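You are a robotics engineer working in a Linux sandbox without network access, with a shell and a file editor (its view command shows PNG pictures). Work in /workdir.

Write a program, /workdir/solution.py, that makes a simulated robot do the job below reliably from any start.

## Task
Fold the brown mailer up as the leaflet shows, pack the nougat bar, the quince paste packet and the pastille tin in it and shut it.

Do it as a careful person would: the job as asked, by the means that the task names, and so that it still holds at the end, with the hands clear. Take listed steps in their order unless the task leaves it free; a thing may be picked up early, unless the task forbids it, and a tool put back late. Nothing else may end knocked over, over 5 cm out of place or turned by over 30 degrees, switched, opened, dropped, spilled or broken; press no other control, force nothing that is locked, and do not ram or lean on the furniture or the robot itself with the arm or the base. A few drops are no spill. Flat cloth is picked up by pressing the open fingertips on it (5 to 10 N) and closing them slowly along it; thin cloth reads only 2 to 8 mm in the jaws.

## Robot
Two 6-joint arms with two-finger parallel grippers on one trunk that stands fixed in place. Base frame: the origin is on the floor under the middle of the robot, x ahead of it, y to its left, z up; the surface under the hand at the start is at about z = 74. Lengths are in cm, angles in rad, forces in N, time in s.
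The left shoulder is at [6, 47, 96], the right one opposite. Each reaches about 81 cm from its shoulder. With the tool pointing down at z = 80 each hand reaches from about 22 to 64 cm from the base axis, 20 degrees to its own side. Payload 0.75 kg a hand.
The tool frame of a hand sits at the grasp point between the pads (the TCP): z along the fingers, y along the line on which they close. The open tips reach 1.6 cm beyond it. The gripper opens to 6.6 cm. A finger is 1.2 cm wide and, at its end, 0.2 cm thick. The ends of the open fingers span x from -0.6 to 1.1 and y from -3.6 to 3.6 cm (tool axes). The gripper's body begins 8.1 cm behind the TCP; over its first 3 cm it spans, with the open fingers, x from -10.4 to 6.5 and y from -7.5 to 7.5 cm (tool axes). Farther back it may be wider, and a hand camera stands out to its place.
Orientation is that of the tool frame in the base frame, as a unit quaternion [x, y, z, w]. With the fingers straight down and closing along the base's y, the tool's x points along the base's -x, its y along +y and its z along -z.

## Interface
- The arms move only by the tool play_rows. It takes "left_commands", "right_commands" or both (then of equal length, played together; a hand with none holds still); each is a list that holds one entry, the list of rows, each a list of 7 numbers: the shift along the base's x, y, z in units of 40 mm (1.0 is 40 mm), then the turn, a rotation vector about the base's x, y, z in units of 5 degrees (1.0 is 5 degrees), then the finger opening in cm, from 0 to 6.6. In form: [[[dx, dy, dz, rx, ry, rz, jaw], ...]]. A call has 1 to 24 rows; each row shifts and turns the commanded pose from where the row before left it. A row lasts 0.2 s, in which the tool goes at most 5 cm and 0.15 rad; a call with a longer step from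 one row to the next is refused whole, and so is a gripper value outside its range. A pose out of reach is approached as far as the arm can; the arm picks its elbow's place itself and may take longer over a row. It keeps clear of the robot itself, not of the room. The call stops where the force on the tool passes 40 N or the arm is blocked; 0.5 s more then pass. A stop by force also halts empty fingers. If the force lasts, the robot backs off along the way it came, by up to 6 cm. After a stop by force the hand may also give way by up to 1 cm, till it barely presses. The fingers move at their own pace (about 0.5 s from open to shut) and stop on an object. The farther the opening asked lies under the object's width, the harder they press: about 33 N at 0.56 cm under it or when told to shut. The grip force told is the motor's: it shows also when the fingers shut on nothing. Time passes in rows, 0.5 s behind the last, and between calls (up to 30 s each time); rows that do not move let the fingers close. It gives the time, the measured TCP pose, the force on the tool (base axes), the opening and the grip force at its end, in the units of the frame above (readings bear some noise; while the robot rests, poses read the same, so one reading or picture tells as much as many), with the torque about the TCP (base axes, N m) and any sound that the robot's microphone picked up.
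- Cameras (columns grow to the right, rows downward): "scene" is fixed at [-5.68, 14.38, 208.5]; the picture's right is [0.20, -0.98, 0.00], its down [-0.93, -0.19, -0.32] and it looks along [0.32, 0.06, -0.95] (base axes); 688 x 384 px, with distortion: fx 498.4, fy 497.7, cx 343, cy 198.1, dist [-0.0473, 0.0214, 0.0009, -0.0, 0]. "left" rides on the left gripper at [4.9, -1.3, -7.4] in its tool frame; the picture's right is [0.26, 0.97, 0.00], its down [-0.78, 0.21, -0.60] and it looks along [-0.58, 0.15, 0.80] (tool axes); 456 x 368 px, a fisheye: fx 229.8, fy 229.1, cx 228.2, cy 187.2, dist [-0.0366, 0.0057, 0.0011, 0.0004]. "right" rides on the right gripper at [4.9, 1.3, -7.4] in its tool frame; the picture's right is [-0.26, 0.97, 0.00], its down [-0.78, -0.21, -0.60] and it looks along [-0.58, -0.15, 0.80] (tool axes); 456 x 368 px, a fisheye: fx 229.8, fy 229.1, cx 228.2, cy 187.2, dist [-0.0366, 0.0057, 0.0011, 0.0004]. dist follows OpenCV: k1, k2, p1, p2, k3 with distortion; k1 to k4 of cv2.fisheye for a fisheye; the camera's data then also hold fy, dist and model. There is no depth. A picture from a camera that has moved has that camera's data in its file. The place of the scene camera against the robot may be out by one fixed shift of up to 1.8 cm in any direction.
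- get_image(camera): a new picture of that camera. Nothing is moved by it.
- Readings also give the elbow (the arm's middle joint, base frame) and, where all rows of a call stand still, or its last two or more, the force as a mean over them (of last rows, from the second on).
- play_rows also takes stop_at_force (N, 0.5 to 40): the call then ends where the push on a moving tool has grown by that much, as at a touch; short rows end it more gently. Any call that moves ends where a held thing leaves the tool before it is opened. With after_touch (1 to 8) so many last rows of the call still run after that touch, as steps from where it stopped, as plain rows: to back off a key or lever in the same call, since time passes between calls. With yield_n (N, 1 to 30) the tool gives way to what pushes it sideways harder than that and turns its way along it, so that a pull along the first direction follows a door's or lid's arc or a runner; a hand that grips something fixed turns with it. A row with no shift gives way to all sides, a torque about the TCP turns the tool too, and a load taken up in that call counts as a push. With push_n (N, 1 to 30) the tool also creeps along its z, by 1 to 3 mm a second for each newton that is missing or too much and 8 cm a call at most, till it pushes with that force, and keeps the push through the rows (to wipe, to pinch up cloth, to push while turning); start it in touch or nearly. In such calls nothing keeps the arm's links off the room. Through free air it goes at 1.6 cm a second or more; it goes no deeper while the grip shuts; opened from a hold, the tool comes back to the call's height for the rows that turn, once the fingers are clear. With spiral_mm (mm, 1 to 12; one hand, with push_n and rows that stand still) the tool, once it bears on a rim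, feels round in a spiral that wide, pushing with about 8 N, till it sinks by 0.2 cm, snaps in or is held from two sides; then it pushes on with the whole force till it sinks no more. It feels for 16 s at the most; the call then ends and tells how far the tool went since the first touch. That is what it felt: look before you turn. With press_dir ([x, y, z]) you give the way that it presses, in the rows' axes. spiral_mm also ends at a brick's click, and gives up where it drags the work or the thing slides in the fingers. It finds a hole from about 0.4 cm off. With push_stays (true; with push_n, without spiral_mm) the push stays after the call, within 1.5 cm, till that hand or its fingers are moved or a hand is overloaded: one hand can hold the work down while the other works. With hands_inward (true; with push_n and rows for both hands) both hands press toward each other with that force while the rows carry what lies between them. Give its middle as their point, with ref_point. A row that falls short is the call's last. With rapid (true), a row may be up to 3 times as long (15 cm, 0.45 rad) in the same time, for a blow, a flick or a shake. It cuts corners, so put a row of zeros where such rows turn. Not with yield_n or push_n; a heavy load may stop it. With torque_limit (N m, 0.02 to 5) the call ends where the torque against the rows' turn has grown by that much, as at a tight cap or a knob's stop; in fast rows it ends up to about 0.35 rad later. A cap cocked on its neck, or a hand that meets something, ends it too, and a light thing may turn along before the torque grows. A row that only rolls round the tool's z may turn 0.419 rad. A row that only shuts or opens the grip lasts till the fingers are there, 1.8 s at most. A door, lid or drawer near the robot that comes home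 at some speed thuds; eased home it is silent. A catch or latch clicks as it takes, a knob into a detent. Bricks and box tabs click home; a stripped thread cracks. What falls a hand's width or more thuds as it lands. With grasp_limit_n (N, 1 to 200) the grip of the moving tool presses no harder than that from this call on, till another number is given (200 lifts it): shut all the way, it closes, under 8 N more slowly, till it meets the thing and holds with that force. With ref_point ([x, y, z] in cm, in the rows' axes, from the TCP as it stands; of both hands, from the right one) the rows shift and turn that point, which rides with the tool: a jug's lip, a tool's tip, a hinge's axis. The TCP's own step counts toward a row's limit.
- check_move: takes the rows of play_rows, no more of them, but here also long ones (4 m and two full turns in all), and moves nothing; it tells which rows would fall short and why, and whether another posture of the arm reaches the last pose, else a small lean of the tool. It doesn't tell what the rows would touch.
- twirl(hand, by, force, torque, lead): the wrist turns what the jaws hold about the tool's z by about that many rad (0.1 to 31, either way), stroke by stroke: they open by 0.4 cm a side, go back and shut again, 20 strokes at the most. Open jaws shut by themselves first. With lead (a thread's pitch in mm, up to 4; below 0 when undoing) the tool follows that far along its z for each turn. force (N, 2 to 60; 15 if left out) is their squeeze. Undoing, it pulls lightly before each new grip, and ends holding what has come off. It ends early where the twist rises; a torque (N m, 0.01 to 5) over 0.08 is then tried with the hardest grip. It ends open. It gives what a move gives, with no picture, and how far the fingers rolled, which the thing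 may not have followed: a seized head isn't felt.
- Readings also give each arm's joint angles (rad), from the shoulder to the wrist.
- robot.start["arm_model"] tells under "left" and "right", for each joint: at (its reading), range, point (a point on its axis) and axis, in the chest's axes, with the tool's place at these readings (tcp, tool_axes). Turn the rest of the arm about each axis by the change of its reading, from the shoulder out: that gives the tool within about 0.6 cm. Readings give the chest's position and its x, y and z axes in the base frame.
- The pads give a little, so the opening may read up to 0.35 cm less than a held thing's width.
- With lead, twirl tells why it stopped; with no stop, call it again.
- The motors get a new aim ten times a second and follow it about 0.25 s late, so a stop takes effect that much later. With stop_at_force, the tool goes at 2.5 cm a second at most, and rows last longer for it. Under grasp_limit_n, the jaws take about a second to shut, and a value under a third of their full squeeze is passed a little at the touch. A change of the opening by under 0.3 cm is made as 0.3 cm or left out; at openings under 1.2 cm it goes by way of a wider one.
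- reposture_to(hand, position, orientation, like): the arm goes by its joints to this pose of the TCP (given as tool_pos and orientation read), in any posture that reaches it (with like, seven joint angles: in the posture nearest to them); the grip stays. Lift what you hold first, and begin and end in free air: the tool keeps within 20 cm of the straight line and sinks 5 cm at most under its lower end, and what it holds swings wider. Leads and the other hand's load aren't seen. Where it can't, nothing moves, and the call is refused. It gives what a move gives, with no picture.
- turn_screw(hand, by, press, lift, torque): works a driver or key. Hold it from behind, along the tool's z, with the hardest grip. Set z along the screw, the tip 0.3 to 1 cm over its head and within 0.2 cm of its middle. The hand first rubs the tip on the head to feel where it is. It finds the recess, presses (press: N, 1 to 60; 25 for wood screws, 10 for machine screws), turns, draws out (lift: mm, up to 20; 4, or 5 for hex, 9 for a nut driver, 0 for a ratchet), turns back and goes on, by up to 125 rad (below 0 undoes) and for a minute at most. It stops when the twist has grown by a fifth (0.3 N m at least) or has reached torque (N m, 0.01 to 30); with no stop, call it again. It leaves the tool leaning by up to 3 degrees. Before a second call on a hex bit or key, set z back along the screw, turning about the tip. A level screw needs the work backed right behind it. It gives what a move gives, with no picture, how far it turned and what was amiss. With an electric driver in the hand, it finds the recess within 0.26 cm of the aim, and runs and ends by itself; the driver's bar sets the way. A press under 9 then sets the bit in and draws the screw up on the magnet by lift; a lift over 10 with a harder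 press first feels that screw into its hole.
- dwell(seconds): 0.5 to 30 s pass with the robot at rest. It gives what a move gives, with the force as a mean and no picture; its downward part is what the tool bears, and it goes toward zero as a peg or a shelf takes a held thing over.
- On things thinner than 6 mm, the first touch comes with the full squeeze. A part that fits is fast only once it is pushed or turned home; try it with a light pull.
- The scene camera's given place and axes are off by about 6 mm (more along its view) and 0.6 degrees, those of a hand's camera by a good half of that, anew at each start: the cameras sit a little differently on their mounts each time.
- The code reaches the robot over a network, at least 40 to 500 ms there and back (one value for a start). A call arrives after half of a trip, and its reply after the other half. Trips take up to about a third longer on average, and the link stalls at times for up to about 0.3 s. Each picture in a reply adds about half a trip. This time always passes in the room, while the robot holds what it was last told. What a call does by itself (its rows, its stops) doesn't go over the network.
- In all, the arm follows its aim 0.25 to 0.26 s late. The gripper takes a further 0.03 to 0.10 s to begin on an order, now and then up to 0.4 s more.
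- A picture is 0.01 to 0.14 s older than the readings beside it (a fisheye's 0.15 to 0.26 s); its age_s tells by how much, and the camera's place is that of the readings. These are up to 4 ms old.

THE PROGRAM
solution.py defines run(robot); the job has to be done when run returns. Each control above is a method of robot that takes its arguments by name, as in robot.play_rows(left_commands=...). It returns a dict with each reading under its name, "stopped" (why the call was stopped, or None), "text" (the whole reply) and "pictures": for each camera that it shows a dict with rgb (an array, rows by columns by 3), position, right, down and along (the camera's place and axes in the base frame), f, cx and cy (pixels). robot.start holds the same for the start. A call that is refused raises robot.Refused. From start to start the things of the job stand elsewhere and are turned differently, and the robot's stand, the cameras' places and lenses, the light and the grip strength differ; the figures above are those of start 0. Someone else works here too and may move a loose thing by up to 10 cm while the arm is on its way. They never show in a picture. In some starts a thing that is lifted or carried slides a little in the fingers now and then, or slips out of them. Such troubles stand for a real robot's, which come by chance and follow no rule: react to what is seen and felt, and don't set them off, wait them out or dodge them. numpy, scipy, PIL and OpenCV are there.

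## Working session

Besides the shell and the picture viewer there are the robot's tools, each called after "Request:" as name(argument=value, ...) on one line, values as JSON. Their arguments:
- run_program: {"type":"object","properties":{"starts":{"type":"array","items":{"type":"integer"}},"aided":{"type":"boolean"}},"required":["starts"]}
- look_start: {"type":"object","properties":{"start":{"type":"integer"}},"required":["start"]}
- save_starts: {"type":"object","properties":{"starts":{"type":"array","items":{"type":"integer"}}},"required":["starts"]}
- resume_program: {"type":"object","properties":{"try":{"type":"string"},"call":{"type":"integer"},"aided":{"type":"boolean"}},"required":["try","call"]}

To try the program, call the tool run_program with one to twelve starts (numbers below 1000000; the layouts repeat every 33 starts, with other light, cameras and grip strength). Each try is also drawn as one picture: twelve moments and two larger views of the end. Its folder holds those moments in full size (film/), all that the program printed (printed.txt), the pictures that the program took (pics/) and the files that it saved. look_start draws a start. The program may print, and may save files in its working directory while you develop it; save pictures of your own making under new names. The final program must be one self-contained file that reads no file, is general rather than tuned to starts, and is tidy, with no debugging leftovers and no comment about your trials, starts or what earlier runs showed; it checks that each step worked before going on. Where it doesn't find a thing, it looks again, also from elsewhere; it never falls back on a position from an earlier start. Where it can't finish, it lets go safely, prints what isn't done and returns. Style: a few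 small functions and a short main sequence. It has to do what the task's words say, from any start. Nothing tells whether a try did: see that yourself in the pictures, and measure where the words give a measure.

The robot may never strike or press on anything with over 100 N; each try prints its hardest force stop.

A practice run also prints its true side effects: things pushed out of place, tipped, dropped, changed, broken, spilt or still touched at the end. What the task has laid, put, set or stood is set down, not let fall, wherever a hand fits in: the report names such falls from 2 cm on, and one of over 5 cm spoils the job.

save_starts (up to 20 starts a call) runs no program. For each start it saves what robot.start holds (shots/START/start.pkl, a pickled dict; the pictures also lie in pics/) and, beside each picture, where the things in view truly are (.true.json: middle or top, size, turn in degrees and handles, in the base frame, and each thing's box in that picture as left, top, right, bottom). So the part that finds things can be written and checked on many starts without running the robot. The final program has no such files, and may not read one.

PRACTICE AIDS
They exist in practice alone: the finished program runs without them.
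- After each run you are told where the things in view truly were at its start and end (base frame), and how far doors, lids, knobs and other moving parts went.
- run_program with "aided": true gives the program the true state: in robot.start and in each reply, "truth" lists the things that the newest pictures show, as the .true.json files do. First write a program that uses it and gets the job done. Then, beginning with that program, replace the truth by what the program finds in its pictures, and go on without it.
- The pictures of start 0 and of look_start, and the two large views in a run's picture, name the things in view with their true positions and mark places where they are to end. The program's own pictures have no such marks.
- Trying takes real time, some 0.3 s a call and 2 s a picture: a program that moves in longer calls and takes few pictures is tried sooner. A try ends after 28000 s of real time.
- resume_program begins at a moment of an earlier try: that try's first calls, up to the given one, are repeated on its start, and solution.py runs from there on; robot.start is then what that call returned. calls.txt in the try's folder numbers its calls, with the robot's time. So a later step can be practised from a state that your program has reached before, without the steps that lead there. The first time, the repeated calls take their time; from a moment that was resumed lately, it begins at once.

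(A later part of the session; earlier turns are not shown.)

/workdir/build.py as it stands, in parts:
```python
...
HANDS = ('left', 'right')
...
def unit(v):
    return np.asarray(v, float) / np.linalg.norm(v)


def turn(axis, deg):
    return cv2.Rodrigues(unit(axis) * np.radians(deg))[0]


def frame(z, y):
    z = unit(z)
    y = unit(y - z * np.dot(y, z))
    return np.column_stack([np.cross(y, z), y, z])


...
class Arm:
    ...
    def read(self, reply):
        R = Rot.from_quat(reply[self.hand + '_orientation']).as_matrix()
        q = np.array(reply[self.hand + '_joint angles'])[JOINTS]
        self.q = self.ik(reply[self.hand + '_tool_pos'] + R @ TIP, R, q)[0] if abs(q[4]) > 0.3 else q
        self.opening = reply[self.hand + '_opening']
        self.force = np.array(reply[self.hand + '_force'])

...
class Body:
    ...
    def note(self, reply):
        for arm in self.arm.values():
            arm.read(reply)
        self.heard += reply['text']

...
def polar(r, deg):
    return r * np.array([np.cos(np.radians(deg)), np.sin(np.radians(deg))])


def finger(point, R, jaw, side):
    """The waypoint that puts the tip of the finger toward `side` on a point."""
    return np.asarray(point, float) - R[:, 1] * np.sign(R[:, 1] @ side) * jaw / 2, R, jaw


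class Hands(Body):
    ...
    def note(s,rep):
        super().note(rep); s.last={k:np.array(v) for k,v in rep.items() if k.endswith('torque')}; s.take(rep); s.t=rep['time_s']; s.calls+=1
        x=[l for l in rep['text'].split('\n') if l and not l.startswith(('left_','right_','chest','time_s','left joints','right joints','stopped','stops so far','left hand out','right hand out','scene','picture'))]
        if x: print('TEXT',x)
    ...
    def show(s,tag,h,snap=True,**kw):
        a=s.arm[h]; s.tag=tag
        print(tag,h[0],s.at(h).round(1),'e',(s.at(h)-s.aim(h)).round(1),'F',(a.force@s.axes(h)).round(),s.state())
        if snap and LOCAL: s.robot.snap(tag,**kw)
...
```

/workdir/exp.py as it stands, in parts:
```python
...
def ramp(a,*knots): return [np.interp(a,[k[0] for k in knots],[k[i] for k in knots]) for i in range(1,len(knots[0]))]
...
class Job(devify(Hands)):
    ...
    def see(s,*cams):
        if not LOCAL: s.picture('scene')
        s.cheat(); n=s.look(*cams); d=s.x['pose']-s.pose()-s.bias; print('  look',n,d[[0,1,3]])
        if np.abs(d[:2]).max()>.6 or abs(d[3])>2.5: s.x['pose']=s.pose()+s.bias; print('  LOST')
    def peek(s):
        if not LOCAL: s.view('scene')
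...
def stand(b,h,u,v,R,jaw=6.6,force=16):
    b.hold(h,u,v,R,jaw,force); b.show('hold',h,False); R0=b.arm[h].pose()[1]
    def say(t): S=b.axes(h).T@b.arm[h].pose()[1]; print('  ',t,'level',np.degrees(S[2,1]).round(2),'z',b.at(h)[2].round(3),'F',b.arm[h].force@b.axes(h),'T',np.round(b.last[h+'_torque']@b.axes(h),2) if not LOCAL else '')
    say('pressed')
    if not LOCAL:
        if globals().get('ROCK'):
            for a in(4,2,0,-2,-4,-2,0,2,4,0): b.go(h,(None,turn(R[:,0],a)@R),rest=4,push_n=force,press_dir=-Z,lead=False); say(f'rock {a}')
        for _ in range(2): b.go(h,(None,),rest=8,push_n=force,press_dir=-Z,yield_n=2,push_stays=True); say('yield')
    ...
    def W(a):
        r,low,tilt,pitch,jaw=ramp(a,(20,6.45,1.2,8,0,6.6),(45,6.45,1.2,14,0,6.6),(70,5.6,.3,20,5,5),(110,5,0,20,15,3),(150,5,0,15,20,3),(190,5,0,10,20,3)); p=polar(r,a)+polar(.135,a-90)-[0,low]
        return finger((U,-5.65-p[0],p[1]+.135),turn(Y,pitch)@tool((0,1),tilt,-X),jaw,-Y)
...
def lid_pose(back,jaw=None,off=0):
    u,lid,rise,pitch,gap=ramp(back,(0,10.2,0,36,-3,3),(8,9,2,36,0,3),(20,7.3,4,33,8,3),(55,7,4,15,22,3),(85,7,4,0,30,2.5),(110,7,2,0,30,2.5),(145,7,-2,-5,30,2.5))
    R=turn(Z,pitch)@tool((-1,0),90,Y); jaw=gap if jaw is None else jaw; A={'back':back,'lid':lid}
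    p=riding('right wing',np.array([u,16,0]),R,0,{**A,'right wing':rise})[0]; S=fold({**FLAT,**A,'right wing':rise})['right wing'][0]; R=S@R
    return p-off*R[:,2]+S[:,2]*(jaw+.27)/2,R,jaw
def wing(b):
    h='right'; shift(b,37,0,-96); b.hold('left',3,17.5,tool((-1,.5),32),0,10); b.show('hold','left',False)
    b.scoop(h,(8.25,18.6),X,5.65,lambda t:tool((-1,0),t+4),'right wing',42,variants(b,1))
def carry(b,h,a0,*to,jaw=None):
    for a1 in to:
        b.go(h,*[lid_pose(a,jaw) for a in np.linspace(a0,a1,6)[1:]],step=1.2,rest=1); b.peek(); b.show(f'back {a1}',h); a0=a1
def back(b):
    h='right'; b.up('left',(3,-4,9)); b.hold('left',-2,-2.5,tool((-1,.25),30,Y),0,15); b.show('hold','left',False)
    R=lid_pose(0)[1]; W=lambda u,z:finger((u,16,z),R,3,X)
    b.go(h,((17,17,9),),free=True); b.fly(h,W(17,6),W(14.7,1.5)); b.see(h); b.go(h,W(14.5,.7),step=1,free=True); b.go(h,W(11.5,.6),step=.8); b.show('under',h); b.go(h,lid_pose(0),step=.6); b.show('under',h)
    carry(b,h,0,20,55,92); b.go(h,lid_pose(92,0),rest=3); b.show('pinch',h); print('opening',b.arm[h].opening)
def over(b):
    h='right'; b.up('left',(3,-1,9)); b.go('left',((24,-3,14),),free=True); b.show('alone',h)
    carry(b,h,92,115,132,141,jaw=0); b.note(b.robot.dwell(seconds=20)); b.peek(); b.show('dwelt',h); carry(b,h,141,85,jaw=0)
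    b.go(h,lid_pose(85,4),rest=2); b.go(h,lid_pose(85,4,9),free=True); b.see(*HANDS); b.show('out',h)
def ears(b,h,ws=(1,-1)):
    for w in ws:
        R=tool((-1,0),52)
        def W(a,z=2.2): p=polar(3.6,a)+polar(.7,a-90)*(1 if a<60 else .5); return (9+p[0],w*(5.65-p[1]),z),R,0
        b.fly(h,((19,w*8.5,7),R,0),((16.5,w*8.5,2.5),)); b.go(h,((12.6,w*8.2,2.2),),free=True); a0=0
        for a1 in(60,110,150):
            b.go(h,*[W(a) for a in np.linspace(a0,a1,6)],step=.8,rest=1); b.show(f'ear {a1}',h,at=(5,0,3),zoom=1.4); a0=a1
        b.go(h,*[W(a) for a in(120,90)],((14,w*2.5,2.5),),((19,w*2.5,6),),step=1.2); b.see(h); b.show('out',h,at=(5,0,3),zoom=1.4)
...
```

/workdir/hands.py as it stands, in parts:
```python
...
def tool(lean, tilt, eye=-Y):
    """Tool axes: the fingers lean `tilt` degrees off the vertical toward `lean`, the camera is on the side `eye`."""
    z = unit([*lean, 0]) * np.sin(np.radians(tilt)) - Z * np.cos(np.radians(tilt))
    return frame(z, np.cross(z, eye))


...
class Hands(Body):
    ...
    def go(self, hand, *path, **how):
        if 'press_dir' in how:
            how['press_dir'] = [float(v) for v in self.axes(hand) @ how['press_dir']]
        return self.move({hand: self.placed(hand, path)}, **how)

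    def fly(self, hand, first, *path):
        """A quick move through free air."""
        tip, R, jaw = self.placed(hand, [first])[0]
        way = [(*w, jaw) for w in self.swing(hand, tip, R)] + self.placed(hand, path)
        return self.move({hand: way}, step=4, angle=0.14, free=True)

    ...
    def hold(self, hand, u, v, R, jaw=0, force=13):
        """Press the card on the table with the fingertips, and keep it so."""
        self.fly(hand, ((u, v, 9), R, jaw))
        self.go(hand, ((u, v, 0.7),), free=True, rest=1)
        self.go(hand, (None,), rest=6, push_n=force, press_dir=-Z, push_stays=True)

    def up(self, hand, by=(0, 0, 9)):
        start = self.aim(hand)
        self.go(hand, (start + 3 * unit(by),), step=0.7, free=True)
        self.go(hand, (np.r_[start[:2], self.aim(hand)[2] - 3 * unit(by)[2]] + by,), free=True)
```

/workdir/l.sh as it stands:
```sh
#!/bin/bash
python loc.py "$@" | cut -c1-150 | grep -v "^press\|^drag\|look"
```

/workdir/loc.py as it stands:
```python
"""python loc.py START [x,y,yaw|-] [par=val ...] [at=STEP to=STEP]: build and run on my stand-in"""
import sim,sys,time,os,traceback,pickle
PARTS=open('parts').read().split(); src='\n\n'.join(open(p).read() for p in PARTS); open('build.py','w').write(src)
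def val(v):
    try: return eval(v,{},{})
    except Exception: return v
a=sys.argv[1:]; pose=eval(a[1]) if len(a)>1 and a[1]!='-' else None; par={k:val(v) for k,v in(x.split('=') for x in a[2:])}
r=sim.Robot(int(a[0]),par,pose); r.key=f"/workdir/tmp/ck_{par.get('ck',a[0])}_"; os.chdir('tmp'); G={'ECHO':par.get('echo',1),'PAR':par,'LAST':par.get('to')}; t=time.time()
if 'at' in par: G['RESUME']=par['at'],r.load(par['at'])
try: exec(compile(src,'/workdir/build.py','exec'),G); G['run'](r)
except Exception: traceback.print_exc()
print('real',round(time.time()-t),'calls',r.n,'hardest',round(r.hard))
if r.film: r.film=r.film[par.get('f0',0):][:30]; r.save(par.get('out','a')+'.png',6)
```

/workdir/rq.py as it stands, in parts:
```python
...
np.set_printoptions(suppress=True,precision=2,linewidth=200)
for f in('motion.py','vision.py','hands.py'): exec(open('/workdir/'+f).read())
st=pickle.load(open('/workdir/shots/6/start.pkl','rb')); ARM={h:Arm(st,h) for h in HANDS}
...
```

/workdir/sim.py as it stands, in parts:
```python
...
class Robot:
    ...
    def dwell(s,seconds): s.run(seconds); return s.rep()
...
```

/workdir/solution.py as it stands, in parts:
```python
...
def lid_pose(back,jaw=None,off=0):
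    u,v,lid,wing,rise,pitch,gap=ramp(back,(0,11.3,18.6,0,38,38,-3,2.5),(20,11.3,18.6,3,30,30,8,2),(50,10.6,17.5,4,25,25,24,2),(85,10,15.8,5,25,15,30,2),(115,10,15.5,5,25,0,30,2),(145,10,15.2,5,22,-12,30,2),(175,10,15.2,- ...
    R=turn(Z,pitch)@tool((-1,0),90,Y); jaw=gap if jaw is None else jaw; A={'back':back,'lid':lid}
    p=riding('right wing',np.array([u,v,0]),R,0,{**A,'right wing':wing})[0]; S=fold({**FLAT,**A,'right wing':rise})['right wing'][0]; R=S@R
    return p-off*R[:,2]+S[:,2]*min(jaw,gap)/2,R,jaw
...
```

View /workdir/tmp/a.png

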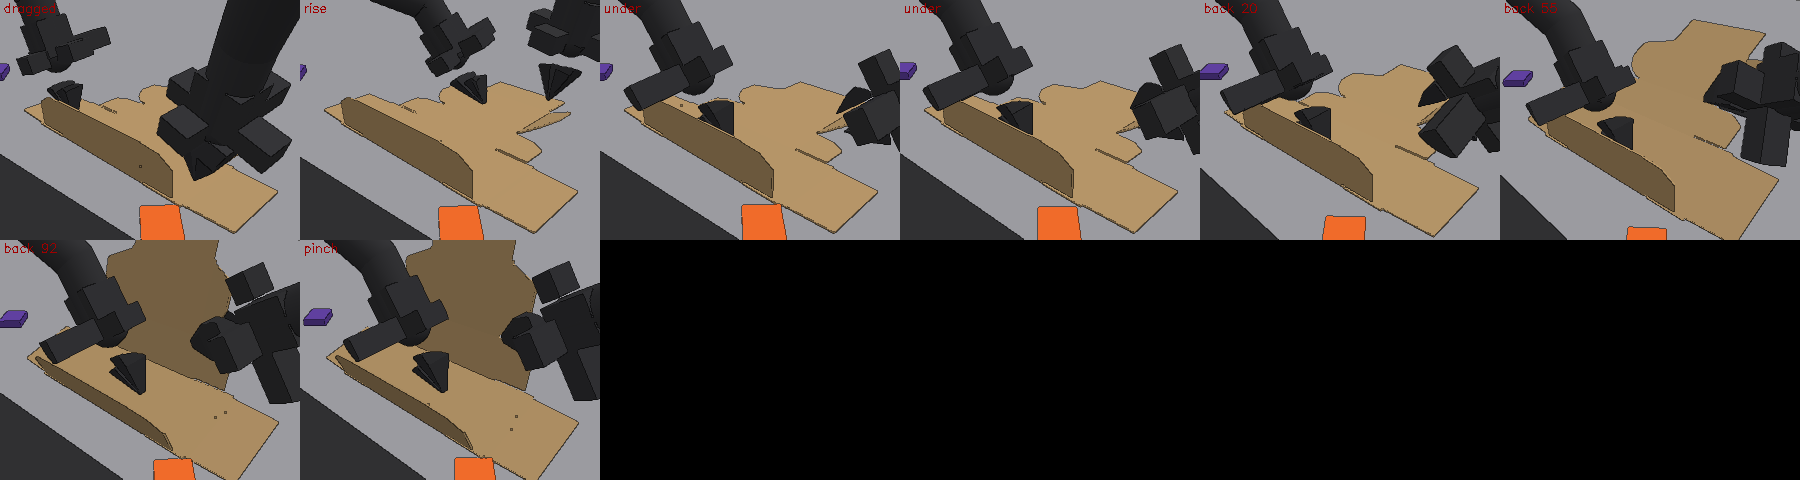

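```bash
cd /workdir && python - <<'E'
s=open('exp.py').read()
s=s.replace("b.hold('left',-2,-2.5,tool((-1,.25),30,Y),0,15)","b.hold('left',-1,-1.9,tool((-1,0),24,Y),0,15)")
s=s.replace("b.up('left',(3,-1,9)); b.go('left',((24,-3,14),),free=True)","b.up('left',(0,-1,10)); b.go('left',((8,-6,14),),free=True); b.fly('left',((24,-3,14),tool((-1,0),30),0))")
s=s.replace("h='right'; b.up('left',(3,-4,9)); b.hold","h='right'; b.up('left',(3,-4,12)); b.hold")
open('exp.py','w').write(s)
s=open('hands.py').read()
s=s.replace("self.fly(hand, ((u, v, 9), R, jaw))","self.fly(hand, ((u, v, 10), R, jaw))")
open('hands.py','w').write(s)
E
time ./l.sh 6 - at=back f0=2| grep -v "jaw\|^in \|^on \|^down\|^rise"
```

```text
== back call 92 t 154.3
hold l [-1.3 -1.8  0.4] e [-0.3  0.1  0. ] F [ 18. -14.  21.] box[ 0.5 -0.1 -1.3] F=87 Rw=27
under r [10.6 16.   1.8] e [ 0. -0.  0.] F [  8. -11.   8.] box[-0.  -0.1 -0.1] F=87 Rw=27
under r [ 9.1 16.   2.3] e [ 0.2  0.  -0.2] F [ 10. -12.   8.] box[-0.  -0.1 -0.1] F=87 Rw=32
back 20 r [ 7.2 15.3  4.2] e [ 0.6  0.4 -0.4] F [-1. 12. -8.] box[ 0.1 -0.3 -3.8] F=87 B=12 lid=5 Rw=38
back 55 r [ 7.2 11.   9.1] e [ 0.5  0.6 -0.3] F [ 0. 14. -7.] box[ 0.2 -0.5 -6. ] F=87 B=50 lid=5 Rw=39
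   !! call 17: left eye touches lid
back 92 r [ 7.7  5.1 10.1] e [ 0.7  1.3 -0.2] F [ 3. 18. -8.] box[ 0.2 -0.6 -6.9] F=87 B=86 lid=6 Rw=43
   !! call 18: left eye touches lid
pinch r [ 7.8  6.3 10.1] e [ 0.8  1.2 -0.3] F [16. -2.  8.] box[ 0.4 -0.7 -6.1] F=87 B=83 lid=14 Rw=12
opening 0.22
== over call 110 t 195.9
   !! call 20: left eye touches tuck
alone r [ 6.9  5.  10.6] e [-0.1 -0.1  0.1] F [ 6. -7.  7.] box[  4.3   0.4 -21.1]t2 F=86 B=78 lid=13 Rw=17
back 115 r [6.9 1.2 9.8] e [-0.1  0.1  0.4] F [-6.  8. -7.] box[  6.1  -0.2 -20.7] F=86 B=86 lid=30 Rw=15
back 132 r [ 6.7 -1.   8.8] e [-0.3  0.3  1. ] F [ 2.  3. 17.] box[  8.    0.2 -31.8] F=85 B=90 lid=50 Rw=24
back 141 r [ 6.6 -1.7  8.2] e [-0.4  0.7  1.6] F [ 0.  2. 14.] box[  9.2   0.9 -40.1] F=85 B=90 lid=60 Rw=24
dwelt r [ 6.6 -2.1  7.8] e [-0.4  0.2  1.2] F [ 0.  1. 12.] box[ 10.5   2.2 -51.3] F=85 B=92 lid=63 Rw=29
   !! call 27: right eye touches tuck
back 85 r [ 6.9  6.3 10.7] e [-0.1  0.   0.2] F [  5. -11.   7.] box[  6.7   3.2 -43.9]t19 F=85 B=64 lid=47 Ro=3 Rt=9 Ri=8 Rw=43
  LOST
out r [15.   2.1 15. ] e [ 0. -0. -0.] F [-0. 12. -8.] box[0. 0. 0.] F=84 B=58 lid=41 Rw=25
== rears call 125 t 239.7
   !! call 33: left d405 touches tuck
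   !! call 34: near left d405 / platform 1
   !! call 34: force in row 4
STOP force in row 4
   !! call 35: near left d405 / platform 0
   !! call 35: near left rail / platform 0
   !! call 36: near left d405 / platform 0
   !! call 37: near left rail / platform 0
ear 60 r [11.5  3.1  2.4] e [0.4 0.4 0.2] F [ 8. 16. -7.] box[ 2.   2.7 20.6] F=62 B=63 lid=146 tuck=-49 Rw=5
   !! call 39: near left d405 / platform 0
   !! call 39: near left rail / platform 0
ear 110 r [8.2 2.3 2.4] e [0.1 0.1 0.2] F [ 4. 11. -5.] box[ 2.8  1.8 32.7] F=61 B=62 lid=146 tuck=-47 Rw=4
ear 150 r [6.1 3.6 2.2] e [-0.  0. -0.] F [  2. -14.   8.] box[ 3.1  1.6 34.7] F=61 B=62 lid=147 tuck=-48 Rw=4
  LOST
out r [12.5 15.8  6. ] e [ 0.  -0.1 -0. ] F [-2. -0. -6.] box[0. 0. 0.] F=61 B=62 lid=147 tuck=-48 Rw=4
   !! call 44: near left d405 / platform 0
   !! call 44: near left rail / platform 0
   !! call 44: near right finger-1 / platform 0
   !! call 44: near right motor / platform 0
   !! call 45: near right eye / platform -1
   !! call 46: near right eye / platform 0
   !! call 46: near left d405 / platform 0
   !! call 46: near left rail / platform 0
ear 60 r [11.2 -2.7  2.2] e [0.1 0.  0. ] F [ 7. -4. 14.] box[-1.1 -0.7  1.3] F=69 B=60 lid=145 tuck=-46 Rfe=50 Rw=5
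ear 110 r [ 8.2 -1.9  2.3] e [0.1 0.2 0.1] F [ 8. -2. 13.] box[-1.1 -0.7  1.7] F=69 B=60 lid=145 tuck=-46 Rfe=91 Rw=5
   !! call 48: near left d405 / platform 0
   !! call 48: near right eye / platform 0
ear 150 r [ 6.2 -3.4  2.3] e [0.1 0.2 0.1] F [ 8. -1. 13.] box[-1.2 -1.3 10.1] F=65 B=60 lid=145 tuck=-43 Rfe=106 Rw=5
   !! call 49: near left rail / platform 0
out r [20.8 -0.3  5.8] e [ 0.1  0.  -0.2] F [ -7.   4. -18.] box[0.3 0.  0.1] F=65 B=60 lid=144 tuck=-43 Rfe=62 Rw=5
== rside call 144 t 282.7
   !! call 52: near left d405 / platform 0
   !! call 52: near right finger1 / platform 0
   !! call 52: near left rail / platform 0
   !! call 56: near left d405 / platform 0
   !! call 57: near left rail / platform 0
   !! call 57: near left d405 / platform 0
   !! call 60: near left d405 / platform 0
   !! call 61: near left rail / platform 0
off r [23.4  0.   2.2] e [0. 0. 0.] F [-1. -3. 12.] box[0.1 0.  0.1] F=68 B=60 lid=142 tuck=-44 Rfe=61 Rw=7
   !! call 64: near left d405 / platform 0
   !! call 64: near left rail / platform 0
   !! call 66: near left d405 / platform 0
   !! call 69: near left d405 / platform 0
   !! call 69: near left rail / platform 0
off r [23.3  0.2  2.4] e [0. 0. 0.] F [-1. -3. 12.] box[0.1 0.  0. ] F=69 B=60 lid=140 tuck=-43 Rt=19 Ri=6 Rfe=61 Rbe=-2 Rw=8
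== rroll call 166 t 312.7
   !! call 74: right fast joints [0.78 0.18 2.5  0.75 0.22 0.35]
   !! call 74: near left d405 / platform 0
   !! call 74: right fast joints [ 0.76  0.18  2.54  1.13  0.2  -0.04]
   !! call 74: right fast joints [ 0.74  0.17  2.57  1.53  0.21 -0.47]
   !! call 74: right fast joints [ 0.71  0.19  2.61  1.85  0.26 -0.8 ]
   !! call 74: near right rail / platform 0
   !! call 74: near left rail / platform 0
   !! call 74: near right eye / platform 0
   !! call 75: near right eye / platform 0
   !! call 75: near left d405 / platform 0
   !! call 75: near right finger-1 / platform 0
roll r [19.3  0.   1.7] e [-0.1  0.   0. ] F [  8.   0. -14.] box[ 0.1  0.  -0. ] F=69 B=60 lid=140 tuck=-43 Ro=5 Rt=31 Ri=15 Rfe=61 Rbe=-2 Rw=8
roll r [17.1 -0.   3.6] e [-0. -0. -0.] F [ 7.  2. 17.] box[-0.1 -0.3  0.3] F=68 B=60 lid=140 tuck=-43 Ro=20 Rt=40 Ri=15 Rfe=61 Rbe=-6 Rw=8
roll r [13.4 -0.1  5.2] e [ 0.  -0.1 -0.1] F [ 8.  1. 15.] box[-0.2 -0.6  0.3] F=70 B=58 lid=142 tuck=-41 Ro=38 Rt=63 Ri=15 Rfe=62 Rbe=-8 Rw=-13
   !! call 78: near left d405 / platform 0
roll r [11.  -0.   5.9] e [ 0.1 -0.  -0.2] F [  8.   2. -13.] box[-0.7 -2.   0.1] F=70 B=56 lid=143 tuck=-38 Ro=40 Rt=67 Ri=17 Rfe=64 Rbe=-7 Rw=-14
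   !! call 79: near left rail / platform 0
roll r [8.9 0.1 6.5] e [ 0.3  0.1 -0.2] F [  5.   2. -11.] box[-1.3 -3.6 -0.7] F=70 B=56 lid=142 tuck=-37 Ro=38 Rt=70 Ri=24 Rfe=62 Rbe=-7 Rw=-11
   !! call 80: near left rail / right finger1 2
   !! call 80: near left rail / right finger1 1
   !! call 80: right fast joints [ 0.92  0.34  2.18  1.74  0.18 -0.44]
   !! call 80: right fast joints [ 0.93  0.36  2.14  1.37  0.16 -0.06]
   !! call 80: right fast joints [0.94 0.37 2.11 0.98 0.18 0.33]
   !! call 80: right fast joints [0.95 0.38 2.07 0.69 0.22 0.62]
   !! call 80: left rail touches front
   !! call 80: near left rail / right finger1 0
roll r [7.9 0.5 6.2] e [0.3 0.5 0.6] F [28.  0. 16.] box[  0.1  -5.8 -12.5] F=70 B=57 lid=145 tuck=-43 Ro=29 Rt=84 Ri=23 Rfe=62 Rbe=-6 Rw=-7
   !! call 81: left rail touches front
   !! call 81: near left rail / right finger1 0
   !! call 81: near left rail / platform 0
   !! call 81: near left d405 / platform 0
   !! call 81: force in row 2
STOP force in row 2
roll r [7.7 0.6 5.8] e [0. 0. 0.] F [-5.  1.  2.] box[  0.   -5.9 -12.6] F=69 B=59 lid=145 tuck=-44 Ro=24 Rt=91 Ri=24 Rfe=64 Rbe=-6
   !! call 82: near left rail / right finger1 -1
roll r [7.5 0.6 4.7] e [-0.8  0.6  1.8] F [18. -0. 13.] box[  0.   -5.9 -12.6] F=69 B=59 lid=145 tuck=-44 Ro=12 Rt=97 Ri=34 Rfe=77 Rbe=-4 Rw=8
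   !! call 83: near left rail / right eye -1
roll r [7.7 0.6 4.4] e [-1.   0.6  1.8] F [16. -1. 11.] box[  0.   -5.9 -12.3] F=69 B=59 lid=144 tuck=-45 Ro=10 Rt=93 Ri=38 Rfe=74 Rbe=-4 Rw=8
   !! call 84: left rail touches front
   !! call 84: near left rail / right eye -1
   !! call 84: near left d405 / platform 0
pinch r [8.  0.5 4.1] e [-0.8  0.5  1.5] F [10. -0.  8.] box[  0.   -5.9 -12.2] F=69 B=60 lid=144 tuck=-45 Ro=5 Rt=91 Ri=34 Rfe=64 Rbe=-2 Rw=5
opening 0
open r [8.7 0.5 4. ] e [-0.1  0.5  1.4] F [ 8.  1. 11.] box[ -0.2  -7.  -12.8]t1 F=67 B=59 lid=141 tuck=-39 Ro=6 Rt=94 Ri=33 Rfe=67 Rbe=-3 Rw=10
   !! call 86: near left rail / platform 0
   !! call 86: near left rail / right finger1 -1
   !! call 87: near left rail / right finger1 -1
   !! call 87: near left d405 / platform 0
   !! call 87: near left rail / right finger1 0
out r [ 8.7 -0.  11.7] e [-0.1 -0.   0.1] F [-2.  2. -7.] box[ -0.2  -7.  -13. ] F=67 B=58 lid=140 tuck=-37 Ro=22 Rt=59 Ri=22 Rfe=62 Rbe=-6 Rw=6
== end call 182 t 340.1
time 340.1
real 51 calls 89 hardest 51
real	0m52.523s
user	0m52.219s
sys	0m0.167s
```

```bash
cd /workdir
cat > l.sh <<'E'
#!/bin/bash
python loc.py "$@" | cut -c1-150 | grep -v "^press\|^drag\|look\|jaw\|^in \|^on \|^down\|^rise" | sed 's/ F \[[^]]*\]//' | awk '/!!/{k=$4" "$5" "$6" "$7" "$8; if(s[k]++)next}1' | head -${N:-45}
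E
python - <<'E'
s=open('exp.py').read()
a=s.index("def back(b)"); b=s.index("def ears(")
s=s[:a]+'''def back(b):
    h='right'; b.up('left',(3,-4,12)); b.hold('left',2,-1.9,tool((-1,0),24,Y),0,15); b.show('hold','left',False)
    R=lid_pose(0)[1]; W=lambda u,z:finger((u,16,z),R,3,X)
    b.go(h,((17,17,9),),free=True); b.fly(h,W(17,6),W(14.7,1.5)); b.see(h); b.go(h,W(14.5,.7),step=1,free=True); b.go(h,W(11.5,.6),step=.8); b.show('under',h); b.go(h,lid_pose(0),step=.6); b.show('under',h)
    carry(b,h,0,20,55,82,42)
def over(b):
    h='right'; b.up('left',(0,-1,10)); b.see('left'); stand(b,'left',19,0,tool((-1,0),28,-X))
    carry(b,h,42,90,115,135,148); b.note(b.robot.dwell(seconds=20)); b.peek(); b.show('dwelt',h); carry(b,h,148,75)
    b.go(h,lid_pose(75,4),lid_pose(75,4,9),free=True); b.up('left'); b.see(*HANDS); b.show('out',h)
'''+s[b:]
s=s.replace("(55,7,4,15,22,3),(85,7,4,0,30,2.5),(110,7,2,0,30,2.5),(145,7,-2,-5,30,2.5))","(55,7,4,25,22,3),(85,7,4,20,30,2.5),(110,7,3,10,30,2.5),(148,7,2,-8,33,2))")
open('exp.py','w').write(s)
E
./l.sh 6 - at=back to=over
```

```text
== back call 92 t 154.3
hold l [ 1.7 -1.8  0.4] e [-0.3  0.1  0. ] box[ 0.5 -0.1 -1.3] F=87 Rw=27
under r [10.6 16.   1.8] e [ 0. -0.  0.] box[-0.  -0.1 -0.1] F=87 Rw=27
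under r [ 9.1 16.   2.3] e [ 0.2  0.  -0.2] box[-0.  -0.1 -0.1] F=87 Rw=32
back 20 r [ 7.3 15.5  4.3] e [ 0.6  0.5 -0.3] box[-0.2 -0.3 -3.4] F=87 B=12 lid=6 Rw=41
back 55 r [ 7.1 11.3  9. ] e [ 0.6  0.7 -0.2] box[-0.2 -0.4 -5. ] F=87 B=48 lid=6 Rw=41
back 82 r [ 7.3  6.7 10.2] e [ 0.7  0.6 -0.2] box[-0.2 -0.5 -5.8] F=87 B=78 lid=6 Rw=42
back 42 r [ 6.6 12.6  7.8] e [ 0.  0. -0.] box[-0.2 -0.5 -5.8] F=87 B=43 Rw=27
== over call 110 t 196.3
hold l [18.8  0.1  0.6] e [-0.2  0.1  0. ] box[0.  0.2 0.2] F=87 B=42 Rw=28
   pressed level 0.01 z 0.554 T 
back 90 r [ 6.9  4.8 10.4] e [ 0.2  0.2 -0. ] box[0.3 0.2 1. ]t4 F=87 B=86 lid=4 Lo=3 Rw=26
back 115 r [7.  0.4 8.9] e [0.2 0.2 0. ] box[0.6 0.2 1.8]t3 F=87 B=112 lid=5 Lo=3 Lbe=-2 Rw=26
back 135 r [ 7.2 -2.3  6.6] e [0.2 0.2 0.1] box[0.8 0.2 2.5] F=87 B=129 lid=6 Rw=22
   !! call 30: force in row 4
STOP force in row 4
back 148 r [ 7.  -2.1  7.4] e [0. 0. 0.] box[0.8 0.2 2.6] F=89 B=128 lid=6 Rfe=2 Rw=18
dwelt r [ 7.  -2.2  7.4] e [-0. -0. -0.] box[0.9 0.2 2.7] F=89 B=127 lid=6 Rw=18
   !! call 31: right link4 touches right wing
back 75 r [ 6.6  7.2 10.3] e [ 0.  -0.1 -0. ] box[0.9 0.2 2.8]t2 F=87 B=78 Lo=2 Rw=32
out r [13.5  5.9 15. ] e [ 0.  -0.2 -0.1] box[ 0.  0. -0.] F=87 B=79 Rw=27
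== rears call 130 t 251.7
time 251.7
real 19 calls 37 hardest 40
```

```bash
cd /workdir && python - <<'E'
s=open('exp.py').read()
a=s.index("    u,lid,rise,pitch,gap=ramp"); b=s.index("    R=turn(Z,pitch)@tool((-1,0),90,Y)")
s=s[:a]+"    u,v,lid,rise,pitch,gap=ramp(back,(0,10.2,16,0,36,-3,3),(8,9,16,2,36,0,3),(20,7.3,16,4,33,8,3),(55,7,15.5,4,25,22,3),(85,7,14.5,4,18,30,2.5),(110,7,13.5,3,5,36,2),(148,7,13,2,-14,42,1.6))\n"+s[b:]
s=s.replace("np.array([u,16,0])","np.array([u,v,0])")
open('exp.py','w').write(s)
E
./l.sh 6 - at=back f0=6 | tail -n +8
```

```text
back 42 r [ 6.6 12.4  7.5] e [ 0. -0. -0.] box[-0.2 -0.5 -4.9] F=87 B=43 Rw=27
== over call 110 t 196.3
hold l [18.8  0.   0.6] e [-0.2  0.   0. ] box[0.1 0.1 0.1] F=87 B=42 Rw=28
   pressed level 0.02 z 0.555 T 
back 90 r [6.9 5.  8.8] e [0.2 0.3 0. ] box[0.2 0.2 0.7]t1 F=87 B=86 lid=5 Rw=26
   !! call 28: right link4 touches right wing
back 115 r [7.2 2.3 7.9] e [0.2 0.8 1.2] box[0.2 0.1 0.4]t1 F=87 B=109 Rw=8
back 135 r [7.6 0.  5. ] e [0.5 0.4 0.4] box[-0.2 -0.2 -0.3] F=82 B=135 lid=-2 Rw=-10
   !! call 30: force in row 3
STOP force in row 3
back 148 r [7.5 0.7 5.8] e [0. 0. 0.] box[-0.1 -0.4  0.1] F=87 B=133 lid=8 Rw=-19
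dwelt r [7.5 0.7 5.8] e [-0. -0. -0.] box[ 0.1 -0.6  0.8] F=86 B=129 lid=6 Rw=-5
back 75 r [6.6 6.8 9.2] e [-0.1 -0.2  0. ] box[ 0.7 -0.6  2.6] F=86 B=81 Rw=2
out r [14.2  5.5 13.9] e [-0.1 -0.2  0. ] box[ 0.   0.1 -0. ] F=86 B=81 Rw=2
== rears call 130 t 251.3
   !! call 44: left eye touches lid
   !! call 44: right rail touches right wing
ear 60 r [11.4  3.1  2.2] e [0.3 0.4 0. ] box[-0.3  0.7 -0.6] F=86 B=92 Rbe=66 Rw=8
ear 110 r [8.2 2.3 2.2] e [0.1 0.1 0. ] box[-0.4  0.6 -0.9] F=86 B=78 Rbe=113 Rw=66
ear 150 r [6.2 3.5 2.1] e [ 0.1 -0.  -0.1] box[-0.4  0.6 -0.9] F=86 B=71 Rbe=144 Rw=87
out r [18.3  1.6  6. ] e [-0.1 -0.1 -0. ] box[ 0.2 -0.1  0. ] F=86 B=76 Rbe=83 Rw=50
ear 60 r [11.2 -2.9  2. ] e [ 0.1 -0.2 -0.2] box[-0.  -0.2 -0.9] F=93 B=76 Rfe=54 Rbe=83 Rw=50
ear 110 r [ 8.3 -2.2  2. ] e [ 0.2 -0.1 -0.2] box[-0.  -0.2 -0.9] F=93 B=76 Rfe=106 Rbe=83 Rw=50
ear 150 r [ 6.2 -3.4  2.1] e [ 0.1  0.1 -0.1] box[-0.  -0.2 -0.9] F=87 B=76 Rfe=151 Rbe=83 Rw=50
out r [19.1 -3.1  6. ] e [ 0.  -0.1  0. ] box[ 0.2 -0.1  0. ] F=85 B=76 Rfe=86 Rbe=83 Rw=50
== rside call 150 t 296.9
off r [21.1  0.1  2.3] e [0. 0. 0.] box[0.1 0.  0. ] F=85 B=76 Ri=35 Rfe=86 Rbe=83 Rw=50
== rroll call 163 t 315.3
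roll r [19.6  0.1  1.5] e [ 0.1  0.1 -0.2] box[ 0.1 -0.1  0. ] F=85 B=76 Rt=5 Ri=46 Rfe=86 Rbe=83 Rw=50
roll r [17.3  0.1  3.4] e [ 0.2  0.1 -0.2] box[ 0.1 -0.1  0. ] F=85 B=76 Ro=16 Rt=12 Ri=61 Rfe=86 Rbe=83 Rw=50
roll r [13.5  0.1  5.3] e [ 0.2  0.1 -0. ] box[ 0.1 -0.1  0. ] F=85 B=73 Ro=42 Rt=26 Ri=60 Rfe=86 Rbe=83 Rw=62
roll r [11.   0.2  6.2] e [0.1 0.2 0.1] box[ 0.1 -0.1  0. ] F=85 B=71 Ro=61 Rt=27 Ri=58 Rfe=86 Rbe=83 Rw=109
roll r [8.7 0.2 6.7] e [0.1 0.2 0. ] box[ 0.1 -0.1  0. ] F=85 B=70 Ro=82 Rt=24 Ri=53 Rfe=88 Rbe=86 Rw=67
   !! call 77: right d405 touches right wing
roll r [7.5 0.2 5.8] e [-0.   0.2  0.2] box[ 0.1 -0.1  0. ] F=85 B=70 Ro=91 Rt=36 Ri=60 Rfe=90 Rbe=94 Rw=76
roll r [7.5 0.6 4.6] e [-0.2  0.6  0.8] box[-0.1 -0.2 -1.7] F=85 B=70 Ro=90 Rt=39 Ri=84 Rfe=90 Rbe=94 Rw=94
roll r [7.8 1.2 4.3] e [-0.4  1.2  1.4] box[-0.3 -0.3 -4.2] F=85 B=71 lid=-3 Ro=89 Rt=40 Ri=100 Rfe=89 Rbe=89 Rw=98
   !! call 80: near left rail / right rail 2
```

View /workdir/tmp/a.png

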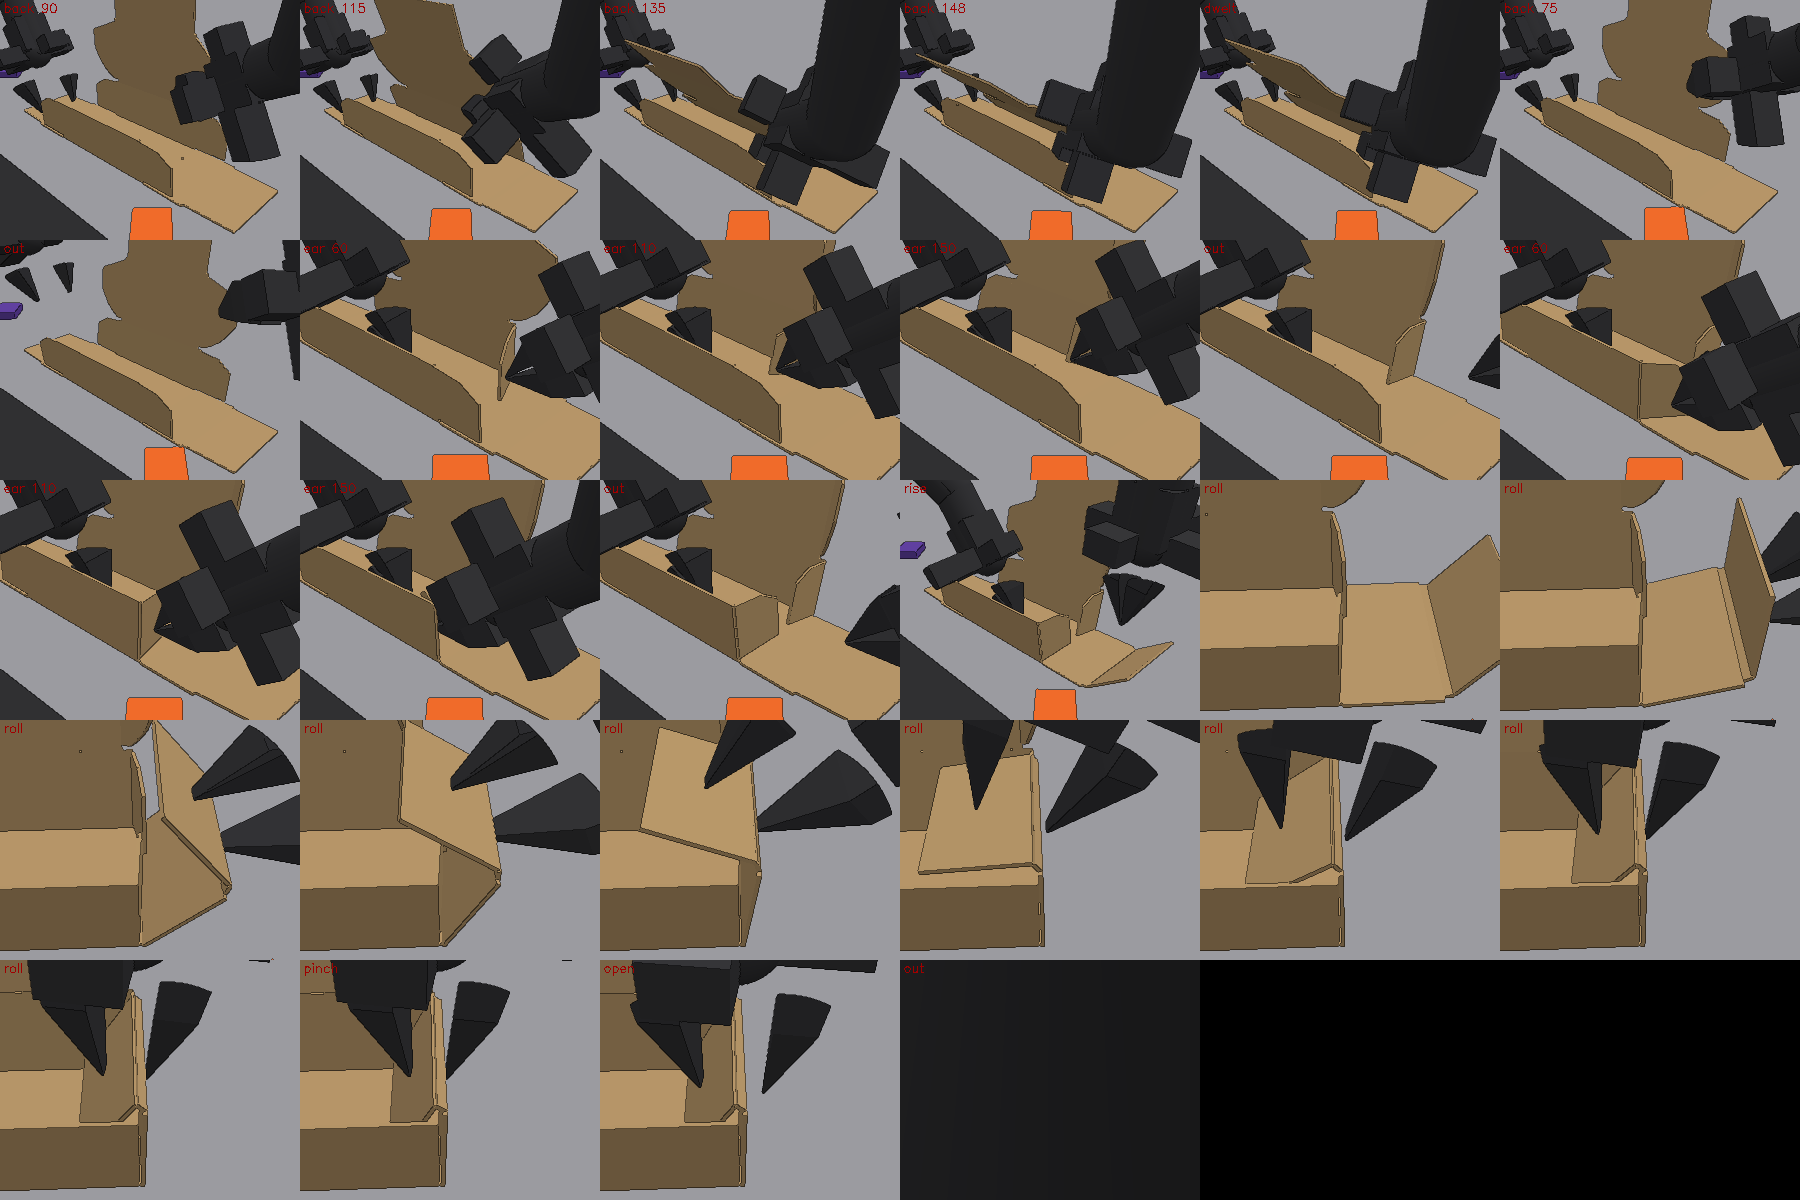

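```bash
cd /workdir && python - <<'E'
s=open('exp.py').read()
a=s.index("def over(b)"); b=s.index("def ears(")
s=s[:a]+'''def behind(a,off=0):
    u,r,gap,*d=ramp(a,(42,6.3,8.8,.9,.8,.33,.5),(90,6.3,8.3,.55,.76,.35,.55),(120,5,7.5,.45,.55,.3,.78),(140,3,6,.3,.35,.2,.9),(160,3,5.5,.2,.3,.1,.95))
    p=polar(r,a)+polar(gap,a-90); d=unit(d); return np.array([u,5.65+p[0],.135+p[1]])+off*d,frame(-d,np.cross(-d,-Y)),0
def over(b):
    h='right'; b.go(h,lid_pose(42,4),lid_pose(42,4,9),free=True); b.up('left',(0,-1,10)); b.see(h); stand(b,'left',19,0,tool((-1,0),28,-X))
    a0=b.x['back']-8; p,R,_=behind(a0); b.fly(h,(p+(11,2,2),R,0),(p+(8,0,0),)); b.go(h,(p,),step=1.5,free=True); b.show('behind',h)
    for a1 in(90,120,138,148,'dwell',70):
        if a1=='dwell': b.note(b.robot.dwell(seconds=20)); b.peek(); b.show('dwelt',h); continue
        b.go(h,*[behind(a) for a in np.linspace(a0,a1,6)[1:]],step=1.2,rest=1); b.peek(); b.show(f'back {a1}',h); a0=a1
    b.go(h,(behind(70)[0]+(10,0,2),),free=True); b.up('left'); b.see(*HANDS); b.show('out',h)
'''+s[b:]
s=s.replace("(55,7,15.5,4,25,22,3),(85,7,14.5,4,18,30,2.5),(110,7,13.5,3,5,36,2),(148,7,13,2,-14,42,1.6))","(55,7,15.5,4,25,18,3),(85,7,15,4,18,25,3))")
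open('exp.py','w').write(s)
E
./l.sh 6 - at=back to=over | tail -n +7
```

```text
back 82 r [7.2 6.7 9.9] e [0.6 1.  0.4] box[-0.2 -0.5 -5.1] F=87 B=74 lid=8 Rw=58
back 42 r [ 6.6 12.4  7.6] e [ 0. -0. -0.] box[-0.2 -0.5 -5.4] F=87 B=42 Rw=34
== over call 110 t 196.3
hold l [18.8  0.   0.6] e [-0.2  0.   0. ] box[-0.1  0.1  0.2] F=87 B=34 Rw=33
   pressed level 0.01 z 0.554 T 
FAILED the right hand cannot reach [51. -7. 78.] 0.0 [ 0.41  1.26  0.69  1.08  1.39 -0.14]
time 220.7
real 15 calls 28 hardest 39
```

```bash
cd /workdir && sed -i 's/shift(b,37,0,-96)/shift(b,34.5,1,-100)/; s/(42,6.3,8.8,.9,.8,.33,.5)/(35,6.3,8.8,.9,.84,.25,.48)/' exp.py && ./l.sh 6 - at=wing to=over
```

```text
== wing call 58 t 104.5
hold l [ 2.7 18.   0.5] e [-0.3  0.5  0. ] box[-0.3  0.3  0.4] F=88
off r [12.2 18.5  2.5] e [0. 0. 0.] box[ 0.  -0.  -0.3] F=88 Rw=38
== back call 92 t 155.3
hold l [ 1.7 -1.8  0.4] e [-0.3  0.1  0. ] box[ 0.5 -0.1 -1.2] F=87 Rw=38
under r [10.5 16.7  3.1] e [-0.1  0.7  1.3] box[-0.2 -0.2 -4.1] F=87 Rw=58
under r [ 8.6 16.5  3.8] e [-0.3  0.5  1.3] box[-0.2 -0.2 -4.2] F=87 Rw=79
back 20 r [ 6.9 15.   4.3] e [ 0.3  0.1 -0.3] box[-0.2 -0.2 -4.3] F=87 B=3 Rw=76
back 55 r [ 6.7 10.6  8.6] e [ 0.2  0.2 -0.1] box[-0.2 -0.2 -4.5] F=87 B=37 lid=5 Rw=89
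back 82 r [6.8 6.  9.6] e [0.2 0.3 0. ] box[-0.2 -0.2 -4.5] F=87 B=64 lid=7 Rw=97
back 42 r [ 6.7 12.5  7.5] e [ 0.1  0.1 -0. ] box[-0.2 -0.2 -4.6] F=87 B=26 Rw=85
== over call 110 t 196.5
hold l [18.8  0.1  0.6] e [-0.2  0.1  0. ] box[-0.   0.1  0.2] F=86 B=29 Rw=57
   pressed level -0.0 z 0.557 T 
behind r [ 6.5 14.3  2.8] e [0.2 0.2 0. ] box[-0.2  0.1 -0.1]t3 F=86 B=32 Lo=3 Rw=51
back 90 r [6.3 6.3 8.4] e [-0.   0.1 -0. ] box[0.8 0.1 2.6]t7 F=86 B=81 lid=2 Lo=3 Lt=2 Li=2 Lbe=-2 Rw=51
back 120 r [5.  2.3 6.9] e [0.  0.1 0. ] box[1.1 0.1 3.6]t3 F=86 B=113 Lo=3 Lbe=-2 Rw=51
back 138 r [3.1 1.3 4.8] e [-0.1 -0.   0.3] box[1.2 0.1 3.7]t3 F=86 B=131 Ro=3 Lo=3 Rt=2 Rbe=-3 Lbe=-3 Rw=51
back 148 r [2.8 1.  4.1] e [-0.2  0.1  0.7] box[1.2 0.1 3.7]t3 F=78 B=139 lid=-4 Ro=3 Lo=3 Rt=2 Rbe=-3 Lbe=-3 Rw=46
dwelt r [2.6 1.  4.1] e [-0.4  0.1  0.7] box[1.8 0.  5.4]t3 F=78 B=134 Ro=3 Lo=3 Rt=2 Rbe=-3 Lbe=-3 Rw=48
back 70 r [6.2 9.  7.9] e [-0.1 -0.2 -0. ] box[1.9 0.1 5.8]t3 F=78 B=84 Ro=2 Lo=2 Rw=49
out r [15.1 12.4  9.8] e [-0.1 -0.2 -0. ] box[0.2 0.1 0.1]t8 F=78 B=81 Ro=2 Rw=49
== rears call 133 t 260.3
time 260.3
real 52 calls 74 hardest 33
```

```bash
cd /workdir && python - <<'E'
s=open('exp.py').read()
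a=s.index("ramp(back,(0,10.2"); b=s.index("\n",a)
s=s[:a]+"ramp(back,(0,10.2,16.5,0,30,-3,6.6),(8,9,16.5,2,30,0,6.6),(20,7.3,16,4,28,8,5.5),(55,7,15.5,4,20,18,3.5),(85,7,15,4,10,25,3))"+s[b:]
s=s.replace("finger((u,16,z),R,3,X)","finger((u,16.5,z),R,6.6,X)").replace("W(17,6),W(14.7,1.5)","W(17,6),W(15,1.5)").replace("W(14.5,.7)","W(14.8,.7)").replace("'right wing',42","'right wing',33")
open('exp.py','w').write(s)
E
./l.sh 6 - at=wing to=over
```

```text
== wing call 58 t 104.5
hold l [ 2.7 18.   0.5] e [-0.3  0.5  0. ] box[-0.3  0.3  0.4] F=88
off r [12.3 18.4  2.5] e [0. 0. 0.] box[ 0.1 -0.1 -0.3] F=87 Rw=30
== back call 92 t 154.9
hold l [ 1.7 -1.8  0.4] e [-0.3  0.1  0. ] box[ 0.7 -0.1 -1.1] F=87 Rw=30
under r [ 9.8 16.5  3.5] e [-0. -0.  0.] box[-0.  -0.2  0. ] F=87 Rw=30
under r [ 8.4 16.5  3.8] e [ 0.1  0.  -0.1] box[-0.  -0.2  0. ] F=87 Rw=31
back 20 r [ 6.6 15.2  5.6] e [ 0.5  0.7 -0.1] box[-0.1 -0.3 -1.9] F=87 B=8 lid=7 Rw=80
back 55 r [ 6.8 10.9  9.2] e [0.4 0.8 0.2] box[-0.1 -0.3 -2.2] F=87 B=39 lid=12 Rw=99
back 82 r [ 6.9  6.2 10. ] e [0.2 0.7 0.4] box[-0.1 -0.4 -2.6] F=87 B=63 lid=17 Rw=106
back 42 r [ 6.5 12.1  8.1] e [0.2 0.2 0. ] box[-0.1 -0.4 -2.7] F=87 B=27 lid=6 Rw=94
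== over call 110 t 196.1
hold l [18.8  0.1  0.6] e [-0.2  0.1  0. ] box[-0.1  0.1  0.2] F=87 B=28 lid=4 Rw=62
   pressed level 0.0 z 0.558 T 
behind r [ 6.4 14.4  2.6] e [0.1 0.2 0. ] box[-0.1  0.1 -0. ]t2 F=87 B=30 lid=4 Lo=2 Rw=58
back 90 r [6.3 6.3 8.4] e [ 0.   0.1 -0. ] box[0.9 0.1 3. ]t6 F=87 B=79 lid=6 Lo=3 Lt=2 Rw=58
back 120 r [5.  2.4 7. ] e [-0.   0.1  0.1] box[1.2 0.1 3.8]t3 F=87 B=111 lid=6 Ro=2 Lo=3 Lbe=-2 Rw=58
back 138 r [3.  1.3 4.9] e [-0.2  0.1  0.4] box[1.2 0.1 3.9]t3 F=83 B=129 lid=5 Ro=3 Lo=3 Rbe=-3 Lbe=-3 Rw=57
back 148 r [2.7 1.  4.2] e [-0.3  0.1  0.7] box[1.2 0.1 3.9]t3 F=73 B=137 Ro=3 Lo=3 Rbe=-3 Lbe=-3 Rw=50
dwelt r [2.6 1.  4.2] e [-0.4  0.1  0.7] box[ 1.8 -0.   5.5]t3 F=77 B=133 lid=5 Ro=3 Lo=3 Rfe=2 Rbe=-3 Lbe=-3 Rw=52
back 70 r [6.2 9.  7.9] e [-0.1 -0.2 -0. ] box[ 2. -0.  6.]t3 F=77 B=83 lid=4 Ro=2 Lo=2 Rw=53
out r [15.1 12.4  9.8] e [-0.1 -0.2 -0. ] box[ 0.3  0.1 -0. ]t9 F=78 B=79 lid=4 Ro=2 Rw=53
== rears call 133 t 259.9
time 259.9
real 44 calls 74 hardest 35
```

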